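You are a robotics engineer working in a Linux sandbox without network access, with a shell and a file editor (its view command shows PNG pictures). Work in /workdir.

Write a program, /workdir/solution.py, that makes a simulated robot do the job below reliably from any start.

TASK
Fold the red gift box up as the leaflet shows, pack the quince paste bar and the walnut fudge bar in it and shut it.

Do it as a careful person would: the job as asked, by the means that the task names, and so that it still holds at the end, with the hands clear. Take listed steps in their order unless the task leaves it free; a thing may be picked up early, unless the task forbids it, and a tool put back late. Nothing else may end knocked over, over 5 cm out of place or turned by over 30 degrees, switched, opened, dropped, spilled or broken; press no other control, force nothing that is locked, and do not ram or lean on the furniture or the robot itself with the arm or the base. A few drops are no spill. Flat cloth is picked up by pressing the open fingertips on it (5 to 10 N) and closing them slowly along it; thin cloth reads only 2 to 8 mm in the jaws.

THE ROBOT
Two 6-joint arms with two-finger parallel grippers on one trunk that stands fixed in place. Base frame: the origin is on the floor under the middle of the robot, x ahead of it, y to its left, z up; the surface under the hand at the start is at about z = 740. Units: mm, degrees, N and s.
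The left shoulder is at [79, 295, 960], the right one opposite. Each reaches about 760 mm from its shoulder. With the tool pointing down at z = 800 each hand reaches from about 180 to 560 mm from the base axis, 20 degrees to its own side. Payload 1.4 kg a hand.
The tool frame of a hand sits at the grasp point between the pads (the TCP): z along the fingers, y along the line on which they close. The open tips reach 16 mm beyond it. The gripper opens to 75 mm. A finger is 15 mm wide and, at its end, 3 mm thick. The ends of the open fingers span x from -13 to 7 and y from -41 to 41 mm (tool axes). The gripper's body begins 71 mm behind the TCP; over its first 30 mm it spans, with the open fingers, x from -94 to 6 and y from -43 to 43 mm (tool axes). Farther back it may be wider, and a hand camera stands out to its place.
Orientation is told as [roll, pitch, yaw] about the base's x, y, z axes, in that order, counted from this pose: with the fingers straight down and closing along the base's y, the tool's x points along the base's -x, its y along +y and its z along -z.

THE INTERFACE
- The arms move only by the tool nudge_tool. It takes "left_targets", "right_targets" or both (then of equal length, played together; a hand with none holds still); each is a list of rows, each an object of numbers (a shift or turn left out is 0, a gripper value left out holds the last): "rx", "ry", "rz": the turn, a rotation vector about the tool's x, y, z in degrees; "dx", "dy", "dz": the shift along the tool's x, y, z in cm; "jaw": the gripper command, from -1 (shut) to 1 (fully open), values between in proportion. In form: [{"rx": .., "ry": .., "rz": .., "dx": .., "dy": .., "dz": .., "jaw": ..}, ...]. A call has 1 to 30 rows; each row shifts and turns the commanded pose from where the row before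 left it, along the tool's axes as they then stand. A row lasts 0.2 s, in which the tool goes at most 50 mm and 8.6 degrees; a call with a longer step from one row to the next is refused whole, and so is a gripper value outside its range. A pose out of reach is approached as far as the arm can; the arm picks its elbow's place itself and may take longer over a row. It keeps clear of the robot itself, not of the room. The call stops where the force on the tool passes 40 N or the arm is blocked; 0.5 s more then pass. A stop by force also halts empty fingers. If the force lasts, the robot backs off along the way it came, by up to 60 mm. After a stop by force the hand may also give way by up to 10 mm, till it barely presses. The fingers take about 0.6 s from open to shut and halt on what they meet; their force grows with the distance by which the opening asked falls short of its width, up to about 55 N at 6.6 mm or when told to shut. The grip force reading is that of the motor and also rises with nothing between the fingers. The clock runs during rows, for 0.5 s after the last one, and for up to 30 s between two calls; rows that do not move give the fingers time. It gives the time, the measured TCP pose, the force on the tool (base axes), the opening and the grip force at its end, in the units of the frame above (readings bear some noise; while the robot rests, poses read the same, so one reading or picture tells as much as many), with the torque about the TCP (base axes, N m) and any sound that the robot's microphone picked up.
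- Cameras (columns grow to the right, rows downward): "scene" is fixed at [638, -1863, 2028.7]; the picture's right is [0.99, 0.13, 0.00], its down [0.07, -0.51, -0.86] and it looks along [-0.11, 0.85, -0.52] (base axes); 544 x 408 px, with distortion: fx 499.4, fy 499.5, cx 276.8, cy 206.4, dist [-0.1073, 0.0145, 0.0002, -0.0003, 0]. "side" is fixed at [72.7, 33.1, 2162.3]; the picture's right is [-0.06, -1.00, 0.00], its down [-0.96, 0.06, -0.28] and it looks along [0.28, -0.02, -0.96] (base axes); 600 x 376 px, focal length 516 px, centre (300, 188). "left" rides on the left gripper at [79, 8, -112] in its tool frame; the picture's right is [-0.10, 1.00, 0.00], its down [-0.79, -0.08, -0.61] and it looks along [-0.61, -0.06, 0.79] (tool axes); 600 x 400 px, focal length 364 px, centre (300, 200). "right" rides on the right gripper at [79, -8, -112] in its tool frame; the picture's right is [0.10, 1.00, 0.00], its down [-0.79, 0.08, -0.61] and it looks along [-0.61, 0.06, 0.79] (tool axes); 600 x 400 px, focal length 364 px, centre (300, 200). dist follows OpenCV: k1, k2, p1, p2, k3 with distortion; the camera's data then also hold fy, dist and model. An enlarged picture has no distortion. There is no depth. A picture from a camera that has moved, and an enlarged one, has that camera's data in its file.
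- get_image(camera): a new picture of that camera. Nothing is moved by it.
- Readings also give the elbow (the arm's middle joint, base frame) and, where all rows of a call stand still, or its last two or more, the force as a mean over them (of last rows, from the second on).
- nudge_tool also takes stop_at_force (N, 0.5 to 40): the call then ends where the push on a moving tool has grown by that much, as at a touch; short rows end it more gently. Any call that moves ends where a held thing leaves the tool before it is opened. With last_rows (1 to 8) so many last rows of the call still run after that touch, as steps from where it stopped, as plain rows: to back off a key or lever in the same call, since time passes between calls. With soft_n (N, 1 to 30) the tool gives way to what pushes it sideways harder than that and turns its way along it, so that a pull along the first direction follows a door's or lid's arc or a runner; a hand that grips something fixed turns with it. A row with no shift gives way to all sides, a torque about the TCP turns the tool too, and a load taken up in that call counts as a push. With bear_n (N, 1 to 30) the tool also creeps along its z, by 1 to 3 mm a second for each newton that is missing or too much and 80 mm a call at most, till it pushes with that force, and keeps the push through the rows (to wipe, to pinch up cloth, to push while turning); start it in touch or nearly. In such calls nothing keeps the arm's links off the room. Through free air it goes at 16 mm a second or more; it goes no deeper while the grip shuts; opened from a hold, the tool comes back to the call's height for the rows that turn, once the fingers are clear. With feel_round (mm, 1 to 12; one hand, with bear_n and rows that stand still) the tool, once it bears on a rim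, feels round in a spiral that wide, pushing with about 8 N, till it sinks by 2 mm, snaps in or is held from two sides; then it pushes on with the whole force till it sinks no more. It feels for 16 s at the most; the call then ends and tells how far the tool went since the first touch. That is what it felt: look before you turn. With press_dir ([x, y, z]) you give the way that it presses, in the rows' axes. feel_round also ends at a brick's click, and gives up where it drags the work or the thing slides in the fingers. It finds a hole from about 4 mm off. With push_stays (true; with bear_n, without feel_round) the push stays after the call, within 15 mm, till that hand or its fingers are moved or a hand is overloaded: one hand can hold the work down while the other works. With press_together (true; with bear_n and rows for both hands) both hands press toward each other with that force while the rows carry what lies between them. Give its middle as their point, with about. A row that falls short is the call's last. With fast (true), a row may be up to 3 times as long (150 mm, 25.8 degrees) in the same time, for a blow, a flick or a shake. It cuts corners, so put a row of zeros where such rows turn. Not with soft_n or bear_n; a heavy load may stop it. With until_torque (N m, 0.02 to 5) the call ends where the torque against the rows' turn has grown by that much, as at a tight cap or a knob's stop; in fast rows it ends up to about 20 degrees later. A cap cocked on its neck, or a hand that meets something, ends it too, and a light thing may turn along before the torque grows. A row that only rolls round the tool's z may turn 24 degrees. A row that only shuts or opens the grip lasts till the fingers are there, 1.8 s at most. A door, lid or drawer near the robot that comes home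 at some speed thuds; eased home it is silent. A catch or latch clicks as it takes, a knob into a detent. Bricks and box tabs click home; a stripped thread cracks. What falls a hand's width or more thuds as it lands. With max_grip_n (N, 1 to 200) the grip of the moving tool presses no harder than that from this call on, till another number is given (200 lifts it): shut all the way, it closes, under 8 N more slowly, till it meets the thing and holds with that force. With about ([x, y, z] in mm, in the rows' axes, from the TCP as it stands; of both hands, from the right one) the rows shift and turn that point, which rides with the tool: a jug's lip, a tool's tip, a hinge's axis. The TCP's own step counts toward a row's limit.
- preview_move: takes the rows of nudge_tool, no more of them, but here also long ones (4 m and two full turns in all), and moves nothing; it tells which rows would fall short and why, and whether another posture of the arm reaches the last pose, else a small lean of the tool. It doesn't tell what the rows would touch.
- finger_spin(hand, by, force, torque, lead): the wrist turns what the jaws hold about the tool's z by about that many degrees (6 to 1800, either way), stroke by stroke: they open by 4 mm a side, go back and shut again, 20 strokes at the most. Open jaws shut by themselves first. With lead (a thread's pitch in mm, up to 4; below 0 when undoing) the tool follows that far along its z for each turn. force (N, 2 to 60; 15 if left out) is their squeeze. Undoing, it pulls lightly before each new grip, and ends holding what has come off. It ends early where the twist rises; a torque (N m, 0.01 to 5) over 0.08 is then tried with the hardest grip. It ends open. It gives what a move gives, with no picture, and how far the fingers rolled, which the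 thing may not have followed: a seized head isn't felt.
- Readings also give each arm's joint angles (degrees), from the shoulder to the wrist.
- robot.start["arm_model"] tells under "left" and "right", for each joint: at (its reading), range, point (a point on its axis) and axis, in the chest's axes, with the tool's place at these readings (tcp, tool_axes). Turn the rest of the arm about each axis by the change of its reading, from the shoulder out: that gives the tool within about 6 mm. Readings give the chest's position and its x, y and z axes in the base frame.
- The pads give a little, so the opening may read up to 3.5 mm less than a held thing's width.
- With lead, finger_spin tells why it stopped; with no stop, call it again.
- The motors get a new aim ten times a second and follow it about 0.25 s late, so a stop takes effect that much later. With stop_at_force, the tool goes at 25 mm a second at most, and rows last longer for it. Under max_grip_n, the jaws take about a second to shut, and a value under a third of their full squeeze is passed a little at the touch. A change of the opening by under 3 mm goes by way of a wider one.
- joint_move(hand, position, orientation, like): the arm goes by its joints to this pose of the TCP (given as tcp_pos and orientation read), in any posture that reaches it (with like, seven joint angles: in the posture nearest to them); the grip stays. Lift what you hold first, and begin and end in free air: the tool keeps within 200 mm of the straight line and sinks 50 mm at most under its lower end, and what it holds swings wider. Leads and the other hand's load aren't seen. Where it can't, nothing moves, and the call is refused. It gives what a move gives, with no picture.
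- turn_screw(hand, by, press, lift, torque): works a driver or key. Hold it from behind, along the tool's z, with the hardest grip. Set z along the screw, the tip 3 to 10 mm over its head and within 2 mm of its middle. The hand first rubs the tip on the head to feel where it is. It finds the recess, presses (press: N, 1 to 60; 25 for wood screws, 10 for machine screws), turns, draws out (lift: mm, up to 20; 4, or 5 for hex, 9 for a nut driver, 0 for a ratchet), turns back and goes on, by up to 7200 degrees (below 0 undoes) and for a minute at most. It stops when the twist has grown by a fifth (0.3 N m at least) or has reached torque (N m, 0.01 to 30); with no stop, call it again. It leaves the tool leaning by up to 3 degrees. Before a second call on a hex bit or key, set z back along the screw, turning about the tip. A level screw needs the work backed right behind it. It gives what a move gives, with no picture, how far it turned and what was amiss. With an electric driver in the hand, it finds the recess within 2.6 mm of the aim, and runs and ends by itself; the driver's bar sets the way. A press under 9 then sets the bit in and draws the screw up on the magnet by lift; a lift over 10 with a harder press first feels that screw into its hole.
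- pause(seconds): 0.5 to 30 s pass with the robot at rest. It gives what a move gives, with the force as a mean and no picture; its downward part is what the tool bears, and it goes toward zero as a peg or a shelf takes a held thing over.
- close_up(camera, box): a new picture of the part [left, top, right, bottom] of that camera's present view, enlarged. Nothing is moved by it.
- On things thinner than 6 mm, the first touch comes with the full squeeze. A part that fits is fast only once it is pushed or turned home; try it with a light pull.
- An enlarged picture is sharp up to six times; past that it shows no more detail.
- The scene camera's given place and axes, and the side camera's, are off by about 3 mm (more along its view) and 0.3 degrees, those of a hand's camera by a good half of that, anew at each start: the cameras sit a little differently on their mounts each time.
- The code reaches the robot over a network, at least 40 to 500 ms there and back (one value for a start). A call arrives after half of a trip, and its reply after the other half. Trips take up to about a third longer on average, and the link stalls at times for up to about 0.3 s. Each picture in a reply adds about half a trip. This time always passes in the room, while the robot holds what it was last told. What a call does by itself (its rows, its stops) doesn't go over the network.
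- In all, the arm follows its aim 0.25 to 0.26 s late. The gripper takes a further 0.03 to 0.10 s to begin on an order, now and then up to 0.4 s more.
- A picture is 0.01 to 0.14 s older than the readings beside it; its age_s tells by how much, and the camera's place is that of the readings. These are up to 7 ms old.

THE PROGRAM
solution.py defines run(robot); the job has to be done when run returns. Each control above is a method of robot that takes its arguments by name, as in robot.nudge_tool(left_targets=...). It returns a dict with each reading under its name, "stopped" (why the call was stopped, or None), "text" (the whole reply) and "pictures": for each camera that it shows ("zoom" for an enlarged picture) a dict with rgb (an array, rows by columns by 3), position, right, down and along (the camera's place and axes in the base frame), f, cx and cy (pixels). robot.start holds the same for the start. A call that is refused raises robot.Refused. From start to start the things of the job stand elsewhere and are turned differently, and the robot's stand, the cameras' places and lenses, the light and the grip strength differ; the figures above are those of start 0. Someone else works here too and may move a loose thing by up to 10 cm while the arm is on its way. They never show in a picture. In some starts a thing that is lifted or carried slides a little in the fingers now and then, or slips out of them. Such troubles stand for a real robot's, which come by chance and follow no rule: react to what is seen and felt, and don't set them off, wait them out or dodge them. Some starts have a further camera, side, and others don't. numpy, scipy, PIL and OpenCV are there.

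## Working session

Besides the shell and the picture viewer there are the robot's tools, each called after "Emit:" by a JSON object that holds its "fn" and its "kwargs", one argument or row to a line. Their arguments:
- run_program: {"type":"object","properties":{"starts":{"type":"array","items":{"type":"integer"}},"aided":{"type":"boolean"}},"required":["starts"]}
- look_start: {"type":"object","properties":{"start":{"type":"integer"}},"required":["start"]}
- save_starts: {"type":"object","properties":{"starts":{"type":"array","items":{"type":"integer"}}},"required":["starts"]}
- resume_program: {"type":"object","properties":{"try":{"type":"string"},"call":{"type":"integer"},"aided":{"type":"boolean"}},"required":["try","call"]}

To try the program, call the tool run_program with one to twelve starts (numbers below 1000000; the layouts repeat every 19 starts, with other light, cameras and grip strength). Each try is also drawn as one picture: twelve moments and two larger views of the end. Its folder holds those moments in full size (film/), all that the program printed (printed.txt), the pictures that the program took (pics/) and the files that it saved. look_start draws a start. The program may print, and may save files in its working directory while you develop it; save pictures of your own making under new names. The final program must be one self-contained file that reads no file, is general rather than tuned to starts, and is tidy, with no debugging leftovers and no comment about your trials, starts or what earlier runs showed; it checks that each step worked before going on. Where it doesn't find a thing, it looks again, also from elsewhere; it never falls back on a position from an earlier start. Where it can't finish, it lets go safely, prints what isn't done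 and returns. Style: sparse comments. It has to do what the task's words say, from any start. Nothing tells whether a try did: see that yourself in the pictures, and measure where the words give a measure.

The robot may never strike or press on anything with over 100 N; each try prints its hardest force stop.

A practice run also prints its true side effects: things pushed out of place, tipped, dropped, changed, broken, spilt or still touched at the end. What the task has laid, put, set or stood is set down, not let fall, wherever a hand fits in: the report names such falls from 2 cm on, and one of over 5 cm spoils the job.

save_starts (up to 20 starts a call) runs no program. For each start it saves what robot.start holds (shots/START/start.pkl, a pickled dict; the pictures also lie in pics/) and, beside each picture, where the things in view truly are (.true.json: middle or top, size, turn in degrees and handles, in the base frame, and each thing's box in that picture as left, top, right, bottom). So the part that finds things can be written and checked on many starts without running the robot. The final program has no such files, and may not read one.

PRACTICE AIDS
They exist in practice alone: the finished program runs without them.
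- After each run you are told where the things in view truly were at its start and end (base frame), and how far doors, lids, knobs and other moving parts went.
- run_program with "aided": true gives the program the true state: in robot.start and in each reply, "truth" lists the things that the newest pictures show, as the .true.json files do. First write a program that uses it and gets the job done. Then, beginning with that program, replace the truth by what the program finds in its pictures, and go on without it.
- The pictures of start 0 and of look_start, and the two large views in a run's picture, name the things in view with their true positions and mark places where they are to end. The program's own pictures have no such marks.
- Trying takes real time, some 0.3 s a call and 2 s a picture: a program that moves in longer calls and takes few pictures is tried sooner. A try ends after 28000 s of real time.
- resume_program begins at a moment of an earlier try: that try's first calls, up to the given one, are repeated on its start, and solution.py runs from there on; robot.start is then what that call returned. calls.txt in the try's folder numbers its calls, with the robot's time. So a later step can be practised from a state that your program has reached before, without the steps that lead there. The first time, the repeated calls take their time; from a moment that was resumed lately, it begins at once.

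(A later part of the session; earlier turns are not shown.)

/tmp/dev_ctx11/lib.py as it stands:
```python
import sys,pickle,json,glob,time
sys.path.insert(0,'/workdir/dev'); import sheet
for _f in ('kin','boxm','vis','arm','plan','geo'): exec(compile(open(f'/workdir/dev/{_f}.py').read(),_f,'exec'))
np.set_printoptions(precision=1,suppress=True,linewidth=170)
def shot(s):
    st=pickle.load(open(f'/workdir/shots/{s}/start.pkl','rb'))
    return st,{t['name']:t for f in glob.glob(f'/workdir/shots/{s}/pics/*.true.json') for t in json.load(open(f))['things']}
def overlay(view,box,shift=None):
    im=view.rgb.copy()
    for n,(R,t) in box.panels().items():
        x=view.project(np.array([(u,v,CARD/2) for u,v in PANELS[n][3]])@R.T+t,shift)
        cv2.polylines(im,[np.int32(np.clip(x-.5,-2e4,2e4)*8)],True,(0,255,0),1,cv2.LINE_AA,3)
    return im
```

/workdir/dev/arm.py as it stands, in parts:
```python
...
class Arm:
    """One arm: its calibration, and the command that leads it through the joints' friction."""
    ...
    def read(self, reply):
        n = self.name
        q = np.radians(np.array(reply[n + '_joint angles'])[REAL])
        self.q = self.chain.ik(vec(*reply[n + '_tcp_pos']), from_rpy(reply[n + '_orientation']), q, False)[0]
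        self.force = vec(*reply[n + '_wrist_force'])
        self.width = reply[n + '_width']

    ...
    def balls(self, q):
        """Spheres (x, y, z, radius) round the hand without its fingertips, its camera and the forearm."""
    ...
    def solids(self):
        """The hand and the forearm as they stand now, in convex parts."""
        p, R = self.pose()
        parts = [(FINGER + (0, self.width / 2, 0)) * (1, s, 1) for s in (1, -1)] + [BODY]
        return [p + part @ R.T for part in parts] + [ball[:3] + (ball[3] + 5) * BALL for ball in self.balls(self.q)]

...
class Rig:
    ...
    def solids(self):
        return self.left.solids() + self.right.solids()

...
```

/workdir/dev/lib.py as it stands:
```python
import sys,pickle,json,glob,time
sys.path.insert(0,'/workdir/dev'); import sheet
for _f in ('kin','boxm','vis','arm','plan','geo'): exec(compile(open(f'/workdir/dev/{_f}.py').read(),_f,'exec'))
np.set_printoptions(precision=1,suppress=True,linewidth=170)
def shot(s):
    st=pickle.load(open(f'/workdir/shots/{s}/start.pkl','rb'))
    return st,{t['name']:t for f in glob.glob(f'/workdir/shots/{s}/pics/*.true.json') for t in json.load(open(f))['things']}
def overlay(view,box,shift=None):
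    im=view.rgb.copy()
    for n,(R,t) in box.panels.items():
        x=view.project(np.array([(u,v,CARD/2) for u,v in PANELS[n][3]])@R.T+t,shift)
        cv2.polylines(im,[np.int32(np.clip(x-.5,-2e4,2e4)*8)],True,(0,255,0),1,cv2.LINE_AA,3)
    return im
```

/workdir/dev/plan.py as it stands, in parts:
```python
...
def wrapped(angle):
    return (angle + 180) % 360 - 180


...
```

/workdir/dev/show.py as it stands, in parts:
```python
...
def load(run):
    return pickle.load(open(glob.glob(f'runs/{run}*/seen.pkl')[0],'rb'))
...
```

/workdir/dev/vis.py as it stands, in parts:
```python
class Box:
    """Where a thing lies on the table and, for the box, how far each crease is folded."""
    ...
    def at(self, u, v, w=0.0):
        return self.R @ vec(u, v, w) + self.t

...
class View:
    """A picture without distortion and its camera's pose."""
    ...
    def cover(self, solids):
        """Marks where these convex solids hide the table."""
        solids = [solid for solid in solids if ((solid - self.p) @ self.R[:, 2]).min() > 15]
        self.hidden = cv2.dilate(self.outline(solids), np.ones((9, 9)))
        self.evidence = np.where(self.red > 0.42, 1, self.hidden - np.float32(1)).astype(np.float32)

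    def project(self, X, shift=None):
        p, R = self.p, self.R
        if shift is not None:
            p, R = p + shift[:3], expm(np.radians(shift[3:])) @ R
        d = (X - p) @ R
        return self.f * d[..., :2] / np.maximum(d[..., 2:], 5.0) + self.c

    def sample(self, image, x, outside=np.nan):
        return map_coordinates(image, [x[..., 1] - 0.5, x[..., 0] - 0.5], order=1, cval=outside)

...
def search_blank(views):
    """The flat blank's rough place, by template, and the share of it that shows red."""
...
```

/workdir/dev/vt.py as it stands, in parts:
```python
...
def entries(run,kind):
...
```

View /workdir/pics/s.png

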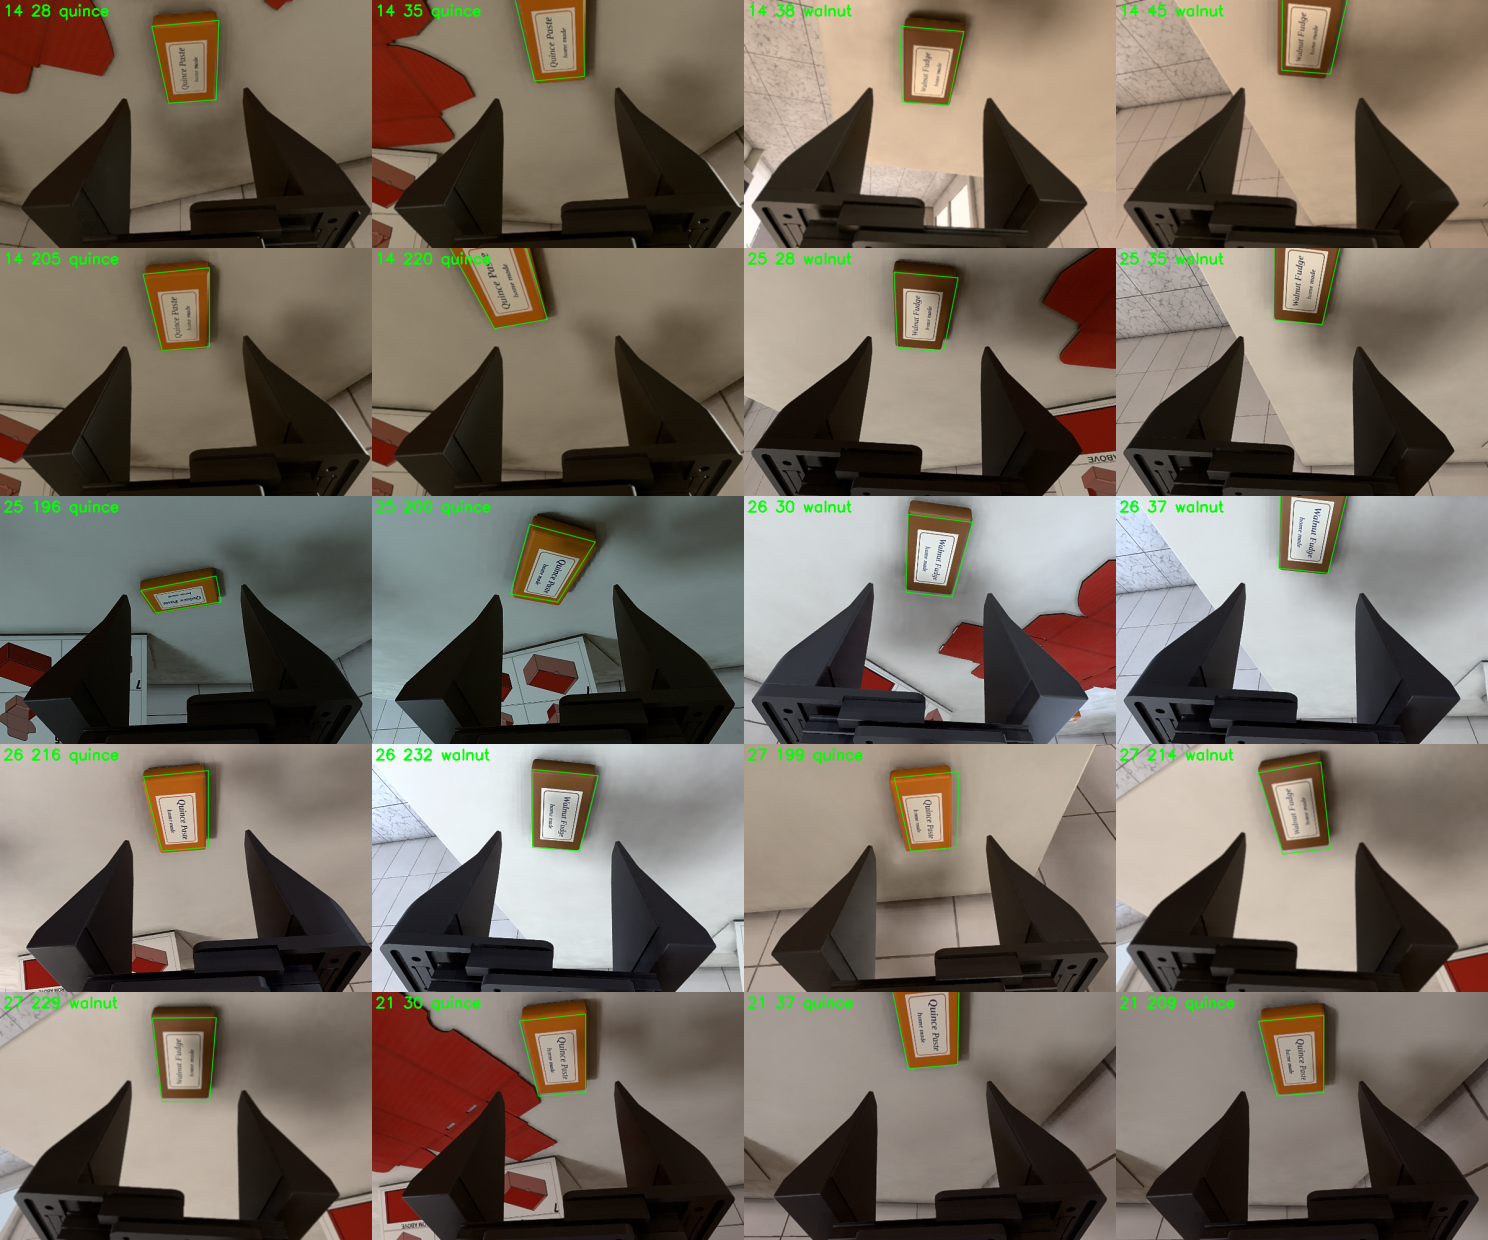

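```bash
cd /workdir; cat > dev/t45.py <<'P'
exec(open("dev/vt.py").read().split("\nif __name__")[0])
np.set_printoptions(precision=2)
for run in ('083_start14','083_start25','083_start26','083_start27','083_start21'):
    for k,(e,V) in enumerate(entries(run,'bar')):
        if k in(0,2,4):
            v=V[0]; c,y=e['T'][e['names']]; b=Box(c[0],c[1],y)
            w=np.median(v.smooth[(v.hidden==0)&(v.red<.35)],0)
            x=v.project(np.array([b.at(u,t,19) for u in(-37,37) for t in range(-15,16,5)])); col=np.nanmedian([v.sample(v.smooth[...,i],x) for i in range(3)],1)
            r,g,bb=col/w; red=np.median(v.smooth[v.red>.7],0)/w if (v.red>.7).sum()>500 else 0
            print(run[-2:],e['names'][:6],w.round(),col/w,'warm %.2f yellow %.2f'%((r-bb)/(r+.1),(g-bb)/(r+.1)),red)
L=pickle.load(open('runs/083_start37/log.pkl','rb')); st=L[0][2]; a=Arm('right',st)
for i,(n,k,r) in enumerate(L[-4:]):
    print(n,[ (kk,len(v)) for kk,v in k.items() if 'targ' in kk],[l[:260] for l in r.get('text','').split('\n') if 'reach' in l],r.get('right_joint angles'),r.get('right_tcp_pos'))
    if 'right_tcp_pos' in r:
        a.read(r); B=a.balls(a.q); x,_,z,rad=B.T; d=np.hypot(np.maximum(x-180,0),np.maximum(abs(z-865)-40,0))-rad; print(d.min(),B[d.argmin()],d.argmin())
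P
python3 dev/t45.py; cat runs/083_start37/printed.txt | cut -c1-300
```

```text
14 quince [130. 118.  99.] [1.02 0.56 0.04] warm 0.88 yellow 0.47 0
14 walnut [198. 173. 146.] [0.6  0.41 0.25] warm 0.49 yellow 0.23 0
14 quince [133. 120. 100.] [1.03 0.57 0.06] warm 0.86 yellow 0.46 [0.78 0.15 0.04]
25 walnut [167. 156. 140.] [0.58 0.37 0.16] warm 0.62 yellow 0.31 [0.46 0.07 0.02]
25 quince [104. 118. 117.] [1.   0.54 0.05] warm 0.87 yellow 0.45 0
25 quince [121. 137. 136.] [1.01 0.56 0.11] warm 0.81 yellow 0.41 0
26 walnut [200. 206. 207.] [0.49 0.31 0.16] warm 0.56 yellow 0.25 [0.64 0.13 0.1 ]
26 quince [174. 163. 152.] [0.97 0.55 0.15] warm 0.77 yellow 0.38 [0.8  0.16 0.12]
27 quince [166. 152. 136.] [1.05 0.6  0.17] warm 0.76 yellow 0.37 0
27 walnut [168. 156. 143.] [0.57 0.38 0.2 ] warm 0.55 yellow 0.26 [0.73 0.16 0.09]
21 quince [128. 118. 111.] [1.17 0.65 0.11] warm 0.83 yellow 0.43 [0.94 0.21 0.14]
21 quince [139. 130. 122.] [1.03 0.56 0.07] warm 0.85 yellow 0.44 0
21 quince [176. 167. 159.] [0.84 0.56 0.38] warm 0.49 yellow 0.19 [0.5  0.06 0.01]
get_image [] [] None None
nudge_tool [('right_targets', 18)] [] [78.6, 16.4, 0.0, 108.6, 51.5, 113.9, 71.7] [154.1, 17.9, 878.3]
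23.79838357908875 [ 36.71  11.94 948.8   20.  ] 12
get_image [] [] None None
nudge_tool [('right_targets', 16)] ["right hand out of reach, approached as far as the arm can: row 2 (row 2: the arm would meet the robot's body; short by 14.0 mm and 7.0 degrees)"] [75.4, 16.8, 0.0, 107.5, 51.9, 109.0, 60.6] [160.0, 12.0, 879.7]
35.43604548580231 [ 50.59  -5.19 960.44  20.  ] 12
== no pose left [15, 103, 0]
== NOT DONE right hand out of reach, approached as far as the arm can: row 2 (row 2: the arm would meet the robot's body; short by 14.0 mm and 7.0 degrees)
real time 76.1 calls 20
```

```bash
cd /workdir; grep -h "^cal" runs/08*/printed.txt | sed -E 's/\[\[.*//' | cut -c1-230 | sed -n '1~2p' | tail -12; cat > dev/t46.py <<'P'
exec(open('dev/lib.py').read())
for s in list(range(38))+[1000]:
    st,T=shot(s); rig=Rig(type('R',(),dict(start=st))); t=T['red gift box']; out=[]
    V={k:View(p) for k,p in st['pictures'].items()}
    for v in V.values(): v.cover(rig.solids())
    for ks in (('scene',),('scene','left','right'),('scene','side')):
        if not all(k in V for k in ks): continue
        b,sh=search_blank([V[k] for k in ks]); out.append('%4.0f %4.0f %4.0f (%.2f)'%(b['x']-t['centre'][0],b['y']-t['centre'][1],wrapped(b['yaw']-t['yaw']),sh))
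    print(s,' | '.join(out))
P
python3 dev/t46.py
```

```text
cal {'x': np.float64(477.74559727943654), 'y': np.float64(198.59325703885295), 'yaw': np.float64(-68.24677207265044), 'fearR': -0.0, 'front': 0.0, 'topR': 0.0, 'innerR': 0.0, 'outerR': -0.0, 'innerL': 0.0, 'topL': 0.0, 'fearL': -0
cal {'x': np.float64(496.50487413369297), 'y': np.float64(46.550506115399486), 'yaw': np.float64(-156.8573044967702), 'innerR': 0.0, 'topR': 0.0, 'bearR': 0.0, 'outerR': -0.0, 'wingR': 0.0, 'fearR': -0.0, 'back': -0.0, 'lid': -0.0
cal {'x': np.float64(445.61885775240995), 'y': np.float64(168.97084344423615), 'yaw': np.float64(-121.09458313386531), 'front': 0.0, 'fearL': -0.0, 'fearR': -0.0, 'outerL': -0.0, 'outerR': -0.0, 'topL': 0.0, 'topR': 0.0, 'innerL':
cal {'x': np.float64(490.94652018905873), 'y': np.float64(71.56671450944266), 'yaw': np.float64(128.74987964192508), 'innerR': 0.0, 'tuck': -0.0, 'wingL': 0.0, 'topR': 0.0} ([501.0, 67.0, 741.0], 128.0, 0) [2.4 1.2 0.9 1.2 0.7 1.1
cal {'x': np.float64(467.91875198534456), 'y': np.float64(-1.0830277306546243), 'yaw': np.float64(139.10679608841605), 'wingR': 0.0, 'bearR': 0.0, 'lid': -0.0, 'tuck': -0.0, 'back': -0.0, 'outerR': -0.0, 'topR': 0.0, 'wingL': 0.0,
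cal {'x': np.float64(445.8362742407482), 'y': np.float64(169.1115671818232), 'yaw': np.float64(-121.11719783248277), 'front': 0.0, 'fearL': -0.0, 'fearR': -0.0, 'outerL': -0.0, 'outerR': -0.0, 'topL': 0.0, 'topR': 0.0, 'innerL': 0
cal {'x': np.float64(490.56866413924644), 'y': np.float64(71.4662225816392), 'yaw': np.float64(128.7299582692281), 'innerR': 0.0, 'tuck': -0.0, 'wingL': 0.0, 'topR': 0.0} ([501.0, 67.0, 741.0], 128.0, 0) [2.4 1.1 0.9 1.3 0.7 1.  2
cal {'x': np.float64(477.13464809969213), 'y': np.float64(198.56658565281003), 'yaw': np.float64(-68.33041738300798), 'fearR': -0.0, 'front': 0.0, 'topR': 0.0, 'innerR': 0.0, 'outerR': -0.0, 'innerL': 0.0, 'topL': 0.0, 'fearL': -0
cal {'x': np.float64(495.3858229468039), 'y': np.float64(46.063531004297666), 'yaw': np.float64(-156.9137357321129), 'innerR': 0.0, 'topR': 0.0, 'bearR': 0.0, 'outerR': -0.0, 'wingR': 0.0, 'fearR': -0.0, 'back': -0.0, 'lid': -0.0,
cal {'x': np.float64(447.56325326844404), 'y': np.float64(167.62444677026835), 'yaw': np.float64(-121.26599067537585), 'front': 0.0, 'fearL': -0.0, 'fearR': -0.0, 'outerL': -0.0, 'outerR': -0.0, 'topL': 0.0, 'topR': 0.0, 'innerL':
cal {'x': np.float64(490.5525869773552), 'y': np.float64(71.41320311514227), 'yaw': np.float64(128.70118668135117), 'innerR': 0.0, 'tuck': -0.0, 'wingL': 0.0, 'topR': 0.0} ([501.0, 67.0, 741.0], 128.0, 0) [2.3 1.2 0.9 1.4 0.9 1.  
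cal {'x': np.float64(467.36507515414183), 'y': np.float64(-1.9821480815226717), 'yaw': np.float64(138.9724620334177), 'wingR': 0.0, 'bearR': 0.0, 'lid': -0.0, 'tuck': -0.0, 'back': -0.0, 'outerR': -0.0, 'topR': 0.0, 'wingL': 0.0, 
0    5   -3   -2 (0.46) |    1   -3   -2 (0.66) |    9    1   -2 (0.84)
1   -3    6   -3 (0.83) |    9   -2    2 (0.76) |    1    6   -3 (0.88)
2   -5   -1    2 (0.91) |   -5   -1    2 (0.77) |    3    3   -3 (0.89)
3  -11  -13    0 (0.84) |   -7   -5    0 (0.71) |   -3   -5    0 (0.95)
4    2    8   -1 (0.95) |   -2    4   -1 (0.75) |   -2    0   -1 (0.93)
5   -6    9    1 (0.90) |   -6    9    1 (0.79) |   -2    5    1 (0.85)
6   -7    7    2 (0.97) |   -3    7    2 (0.76) |   -3    3    2 (1.00)
7   -5    1    2 (0.96) |    3   -7   -3 (0.73) |   -1    1    2 (0.98)
8   -7   -3    2 (0.89) |   -3  -19   -3 (0.73) |   -3   -3    2 (0.92)
9    3    2   -1 (0.96) |   11    2   -1 (0.76) |    3    2   -1 (0.95)
10    0    1   -3 (0.80) |    4    5    2 (0.80) |    0    1   -3 (0.87)
11   -4   -7   -1 (0.52) |   -4    9    4 (0.64) |   -4   -3   -1 (0.90)
12   10    1    1 (0.67) |   14   -3    1 (0.62) |    6   -3    1 (0.93)
13    0   -2    0 (0.43) |   12  -14    5 (0.71) |   -4   -2    0 (0.86)
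14    2   -2    2 (0.93) |   -2   -2    2 (0.71) |    2   -2    2 (0.93)
15   -1    1    1 (0.98) |   -5   -3    1 (0.77) |   -1    1    1 (0.95)
16    1   -4    1 (0.94) |    1   -4    1 (0.79) |    1   -4    1 (0.89)
17   -2    1   -1 (0.98) |   -6   -3   -1 (0.79) |   -2    1   -1 (0.99)
18   -9   -5    0 (0.81) |   -1  -13    0 (0.68) |   -5   -1    0 (0.87)
19   -3    9   -2 (0.53) |   -7    5    3 (0.63) |    1    5   -2 (0.84)
20   -3    6    2 (0.93) |   -3    2    2 (0.77) |   -3    2    2 (0.95)
21    3   -1    2 (0.95) |    3   -1   -3 (0.79) |   -1   -1    2 (0.92)
22    1    3    0 (0.84) |    1    7    0 (0.72) |    1   -1    0 (0.95)
23   -2    4   -1 (0.92) |   -2    0   -1 (0.78) |   -2    0   -1 (0.88)
24    6    5    1 (0.76) |    6    9    1 (0.62) |    2    1    1 (0.97)
25   -4   -1    2 (0.96) |    0  -13    2 (0.75) |   -4   -1    2 (0.95)
26   -9   -3    2 (0.93) |  -13   -7    2 (0.73) |   -9    1    2 (0.95)
27  -11    5    2 (0.82) |   -7  -15    2 (0.71) |   -7    1    2 (0.90)
28   -5    2   -1 (0.95) |   -1    2   -1 (0.77) |   -5    2   -1 (0.90)
29    4   -3    2 (0.83) |    4    9    2 (0.82) |    4   -3    2 (0.88)
30   -4    9   -1 (1.00) |   -4    9   -1 (0.84) |   -4    9   -1 (0.93)
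31    2    1    1 (0.98) |   -2   -3    1 (0.78) |    2    1    1 (0.95)
32    4    2    0 (0.99) |    4    2    0 (0.75) |    0    2    0 (1.02)
33    6   -2    2 (0.91) |    2   -2    2 (0.72) |    2   -2    2 (0.93)
34    3    1    1 (0.99) |   -1    1    1 (0.76) |    3    1    1 (0.96)
35    9   -4    1 (0.95) |    9   -4    1 (0.78) |    5   -4    1 (0.97)
36   -2    5   -1 (1.02) |   -6    1   -1 (0.76) |   -2    5   -1 (0.92)
37    3    7    0 (1.01) |    3    3    0 (0.77) |    3    7    0 (0.91)
1000    6   13    1 (0.72) |    6   13    1 (0.65) |    2    9    1 (0.93)
```

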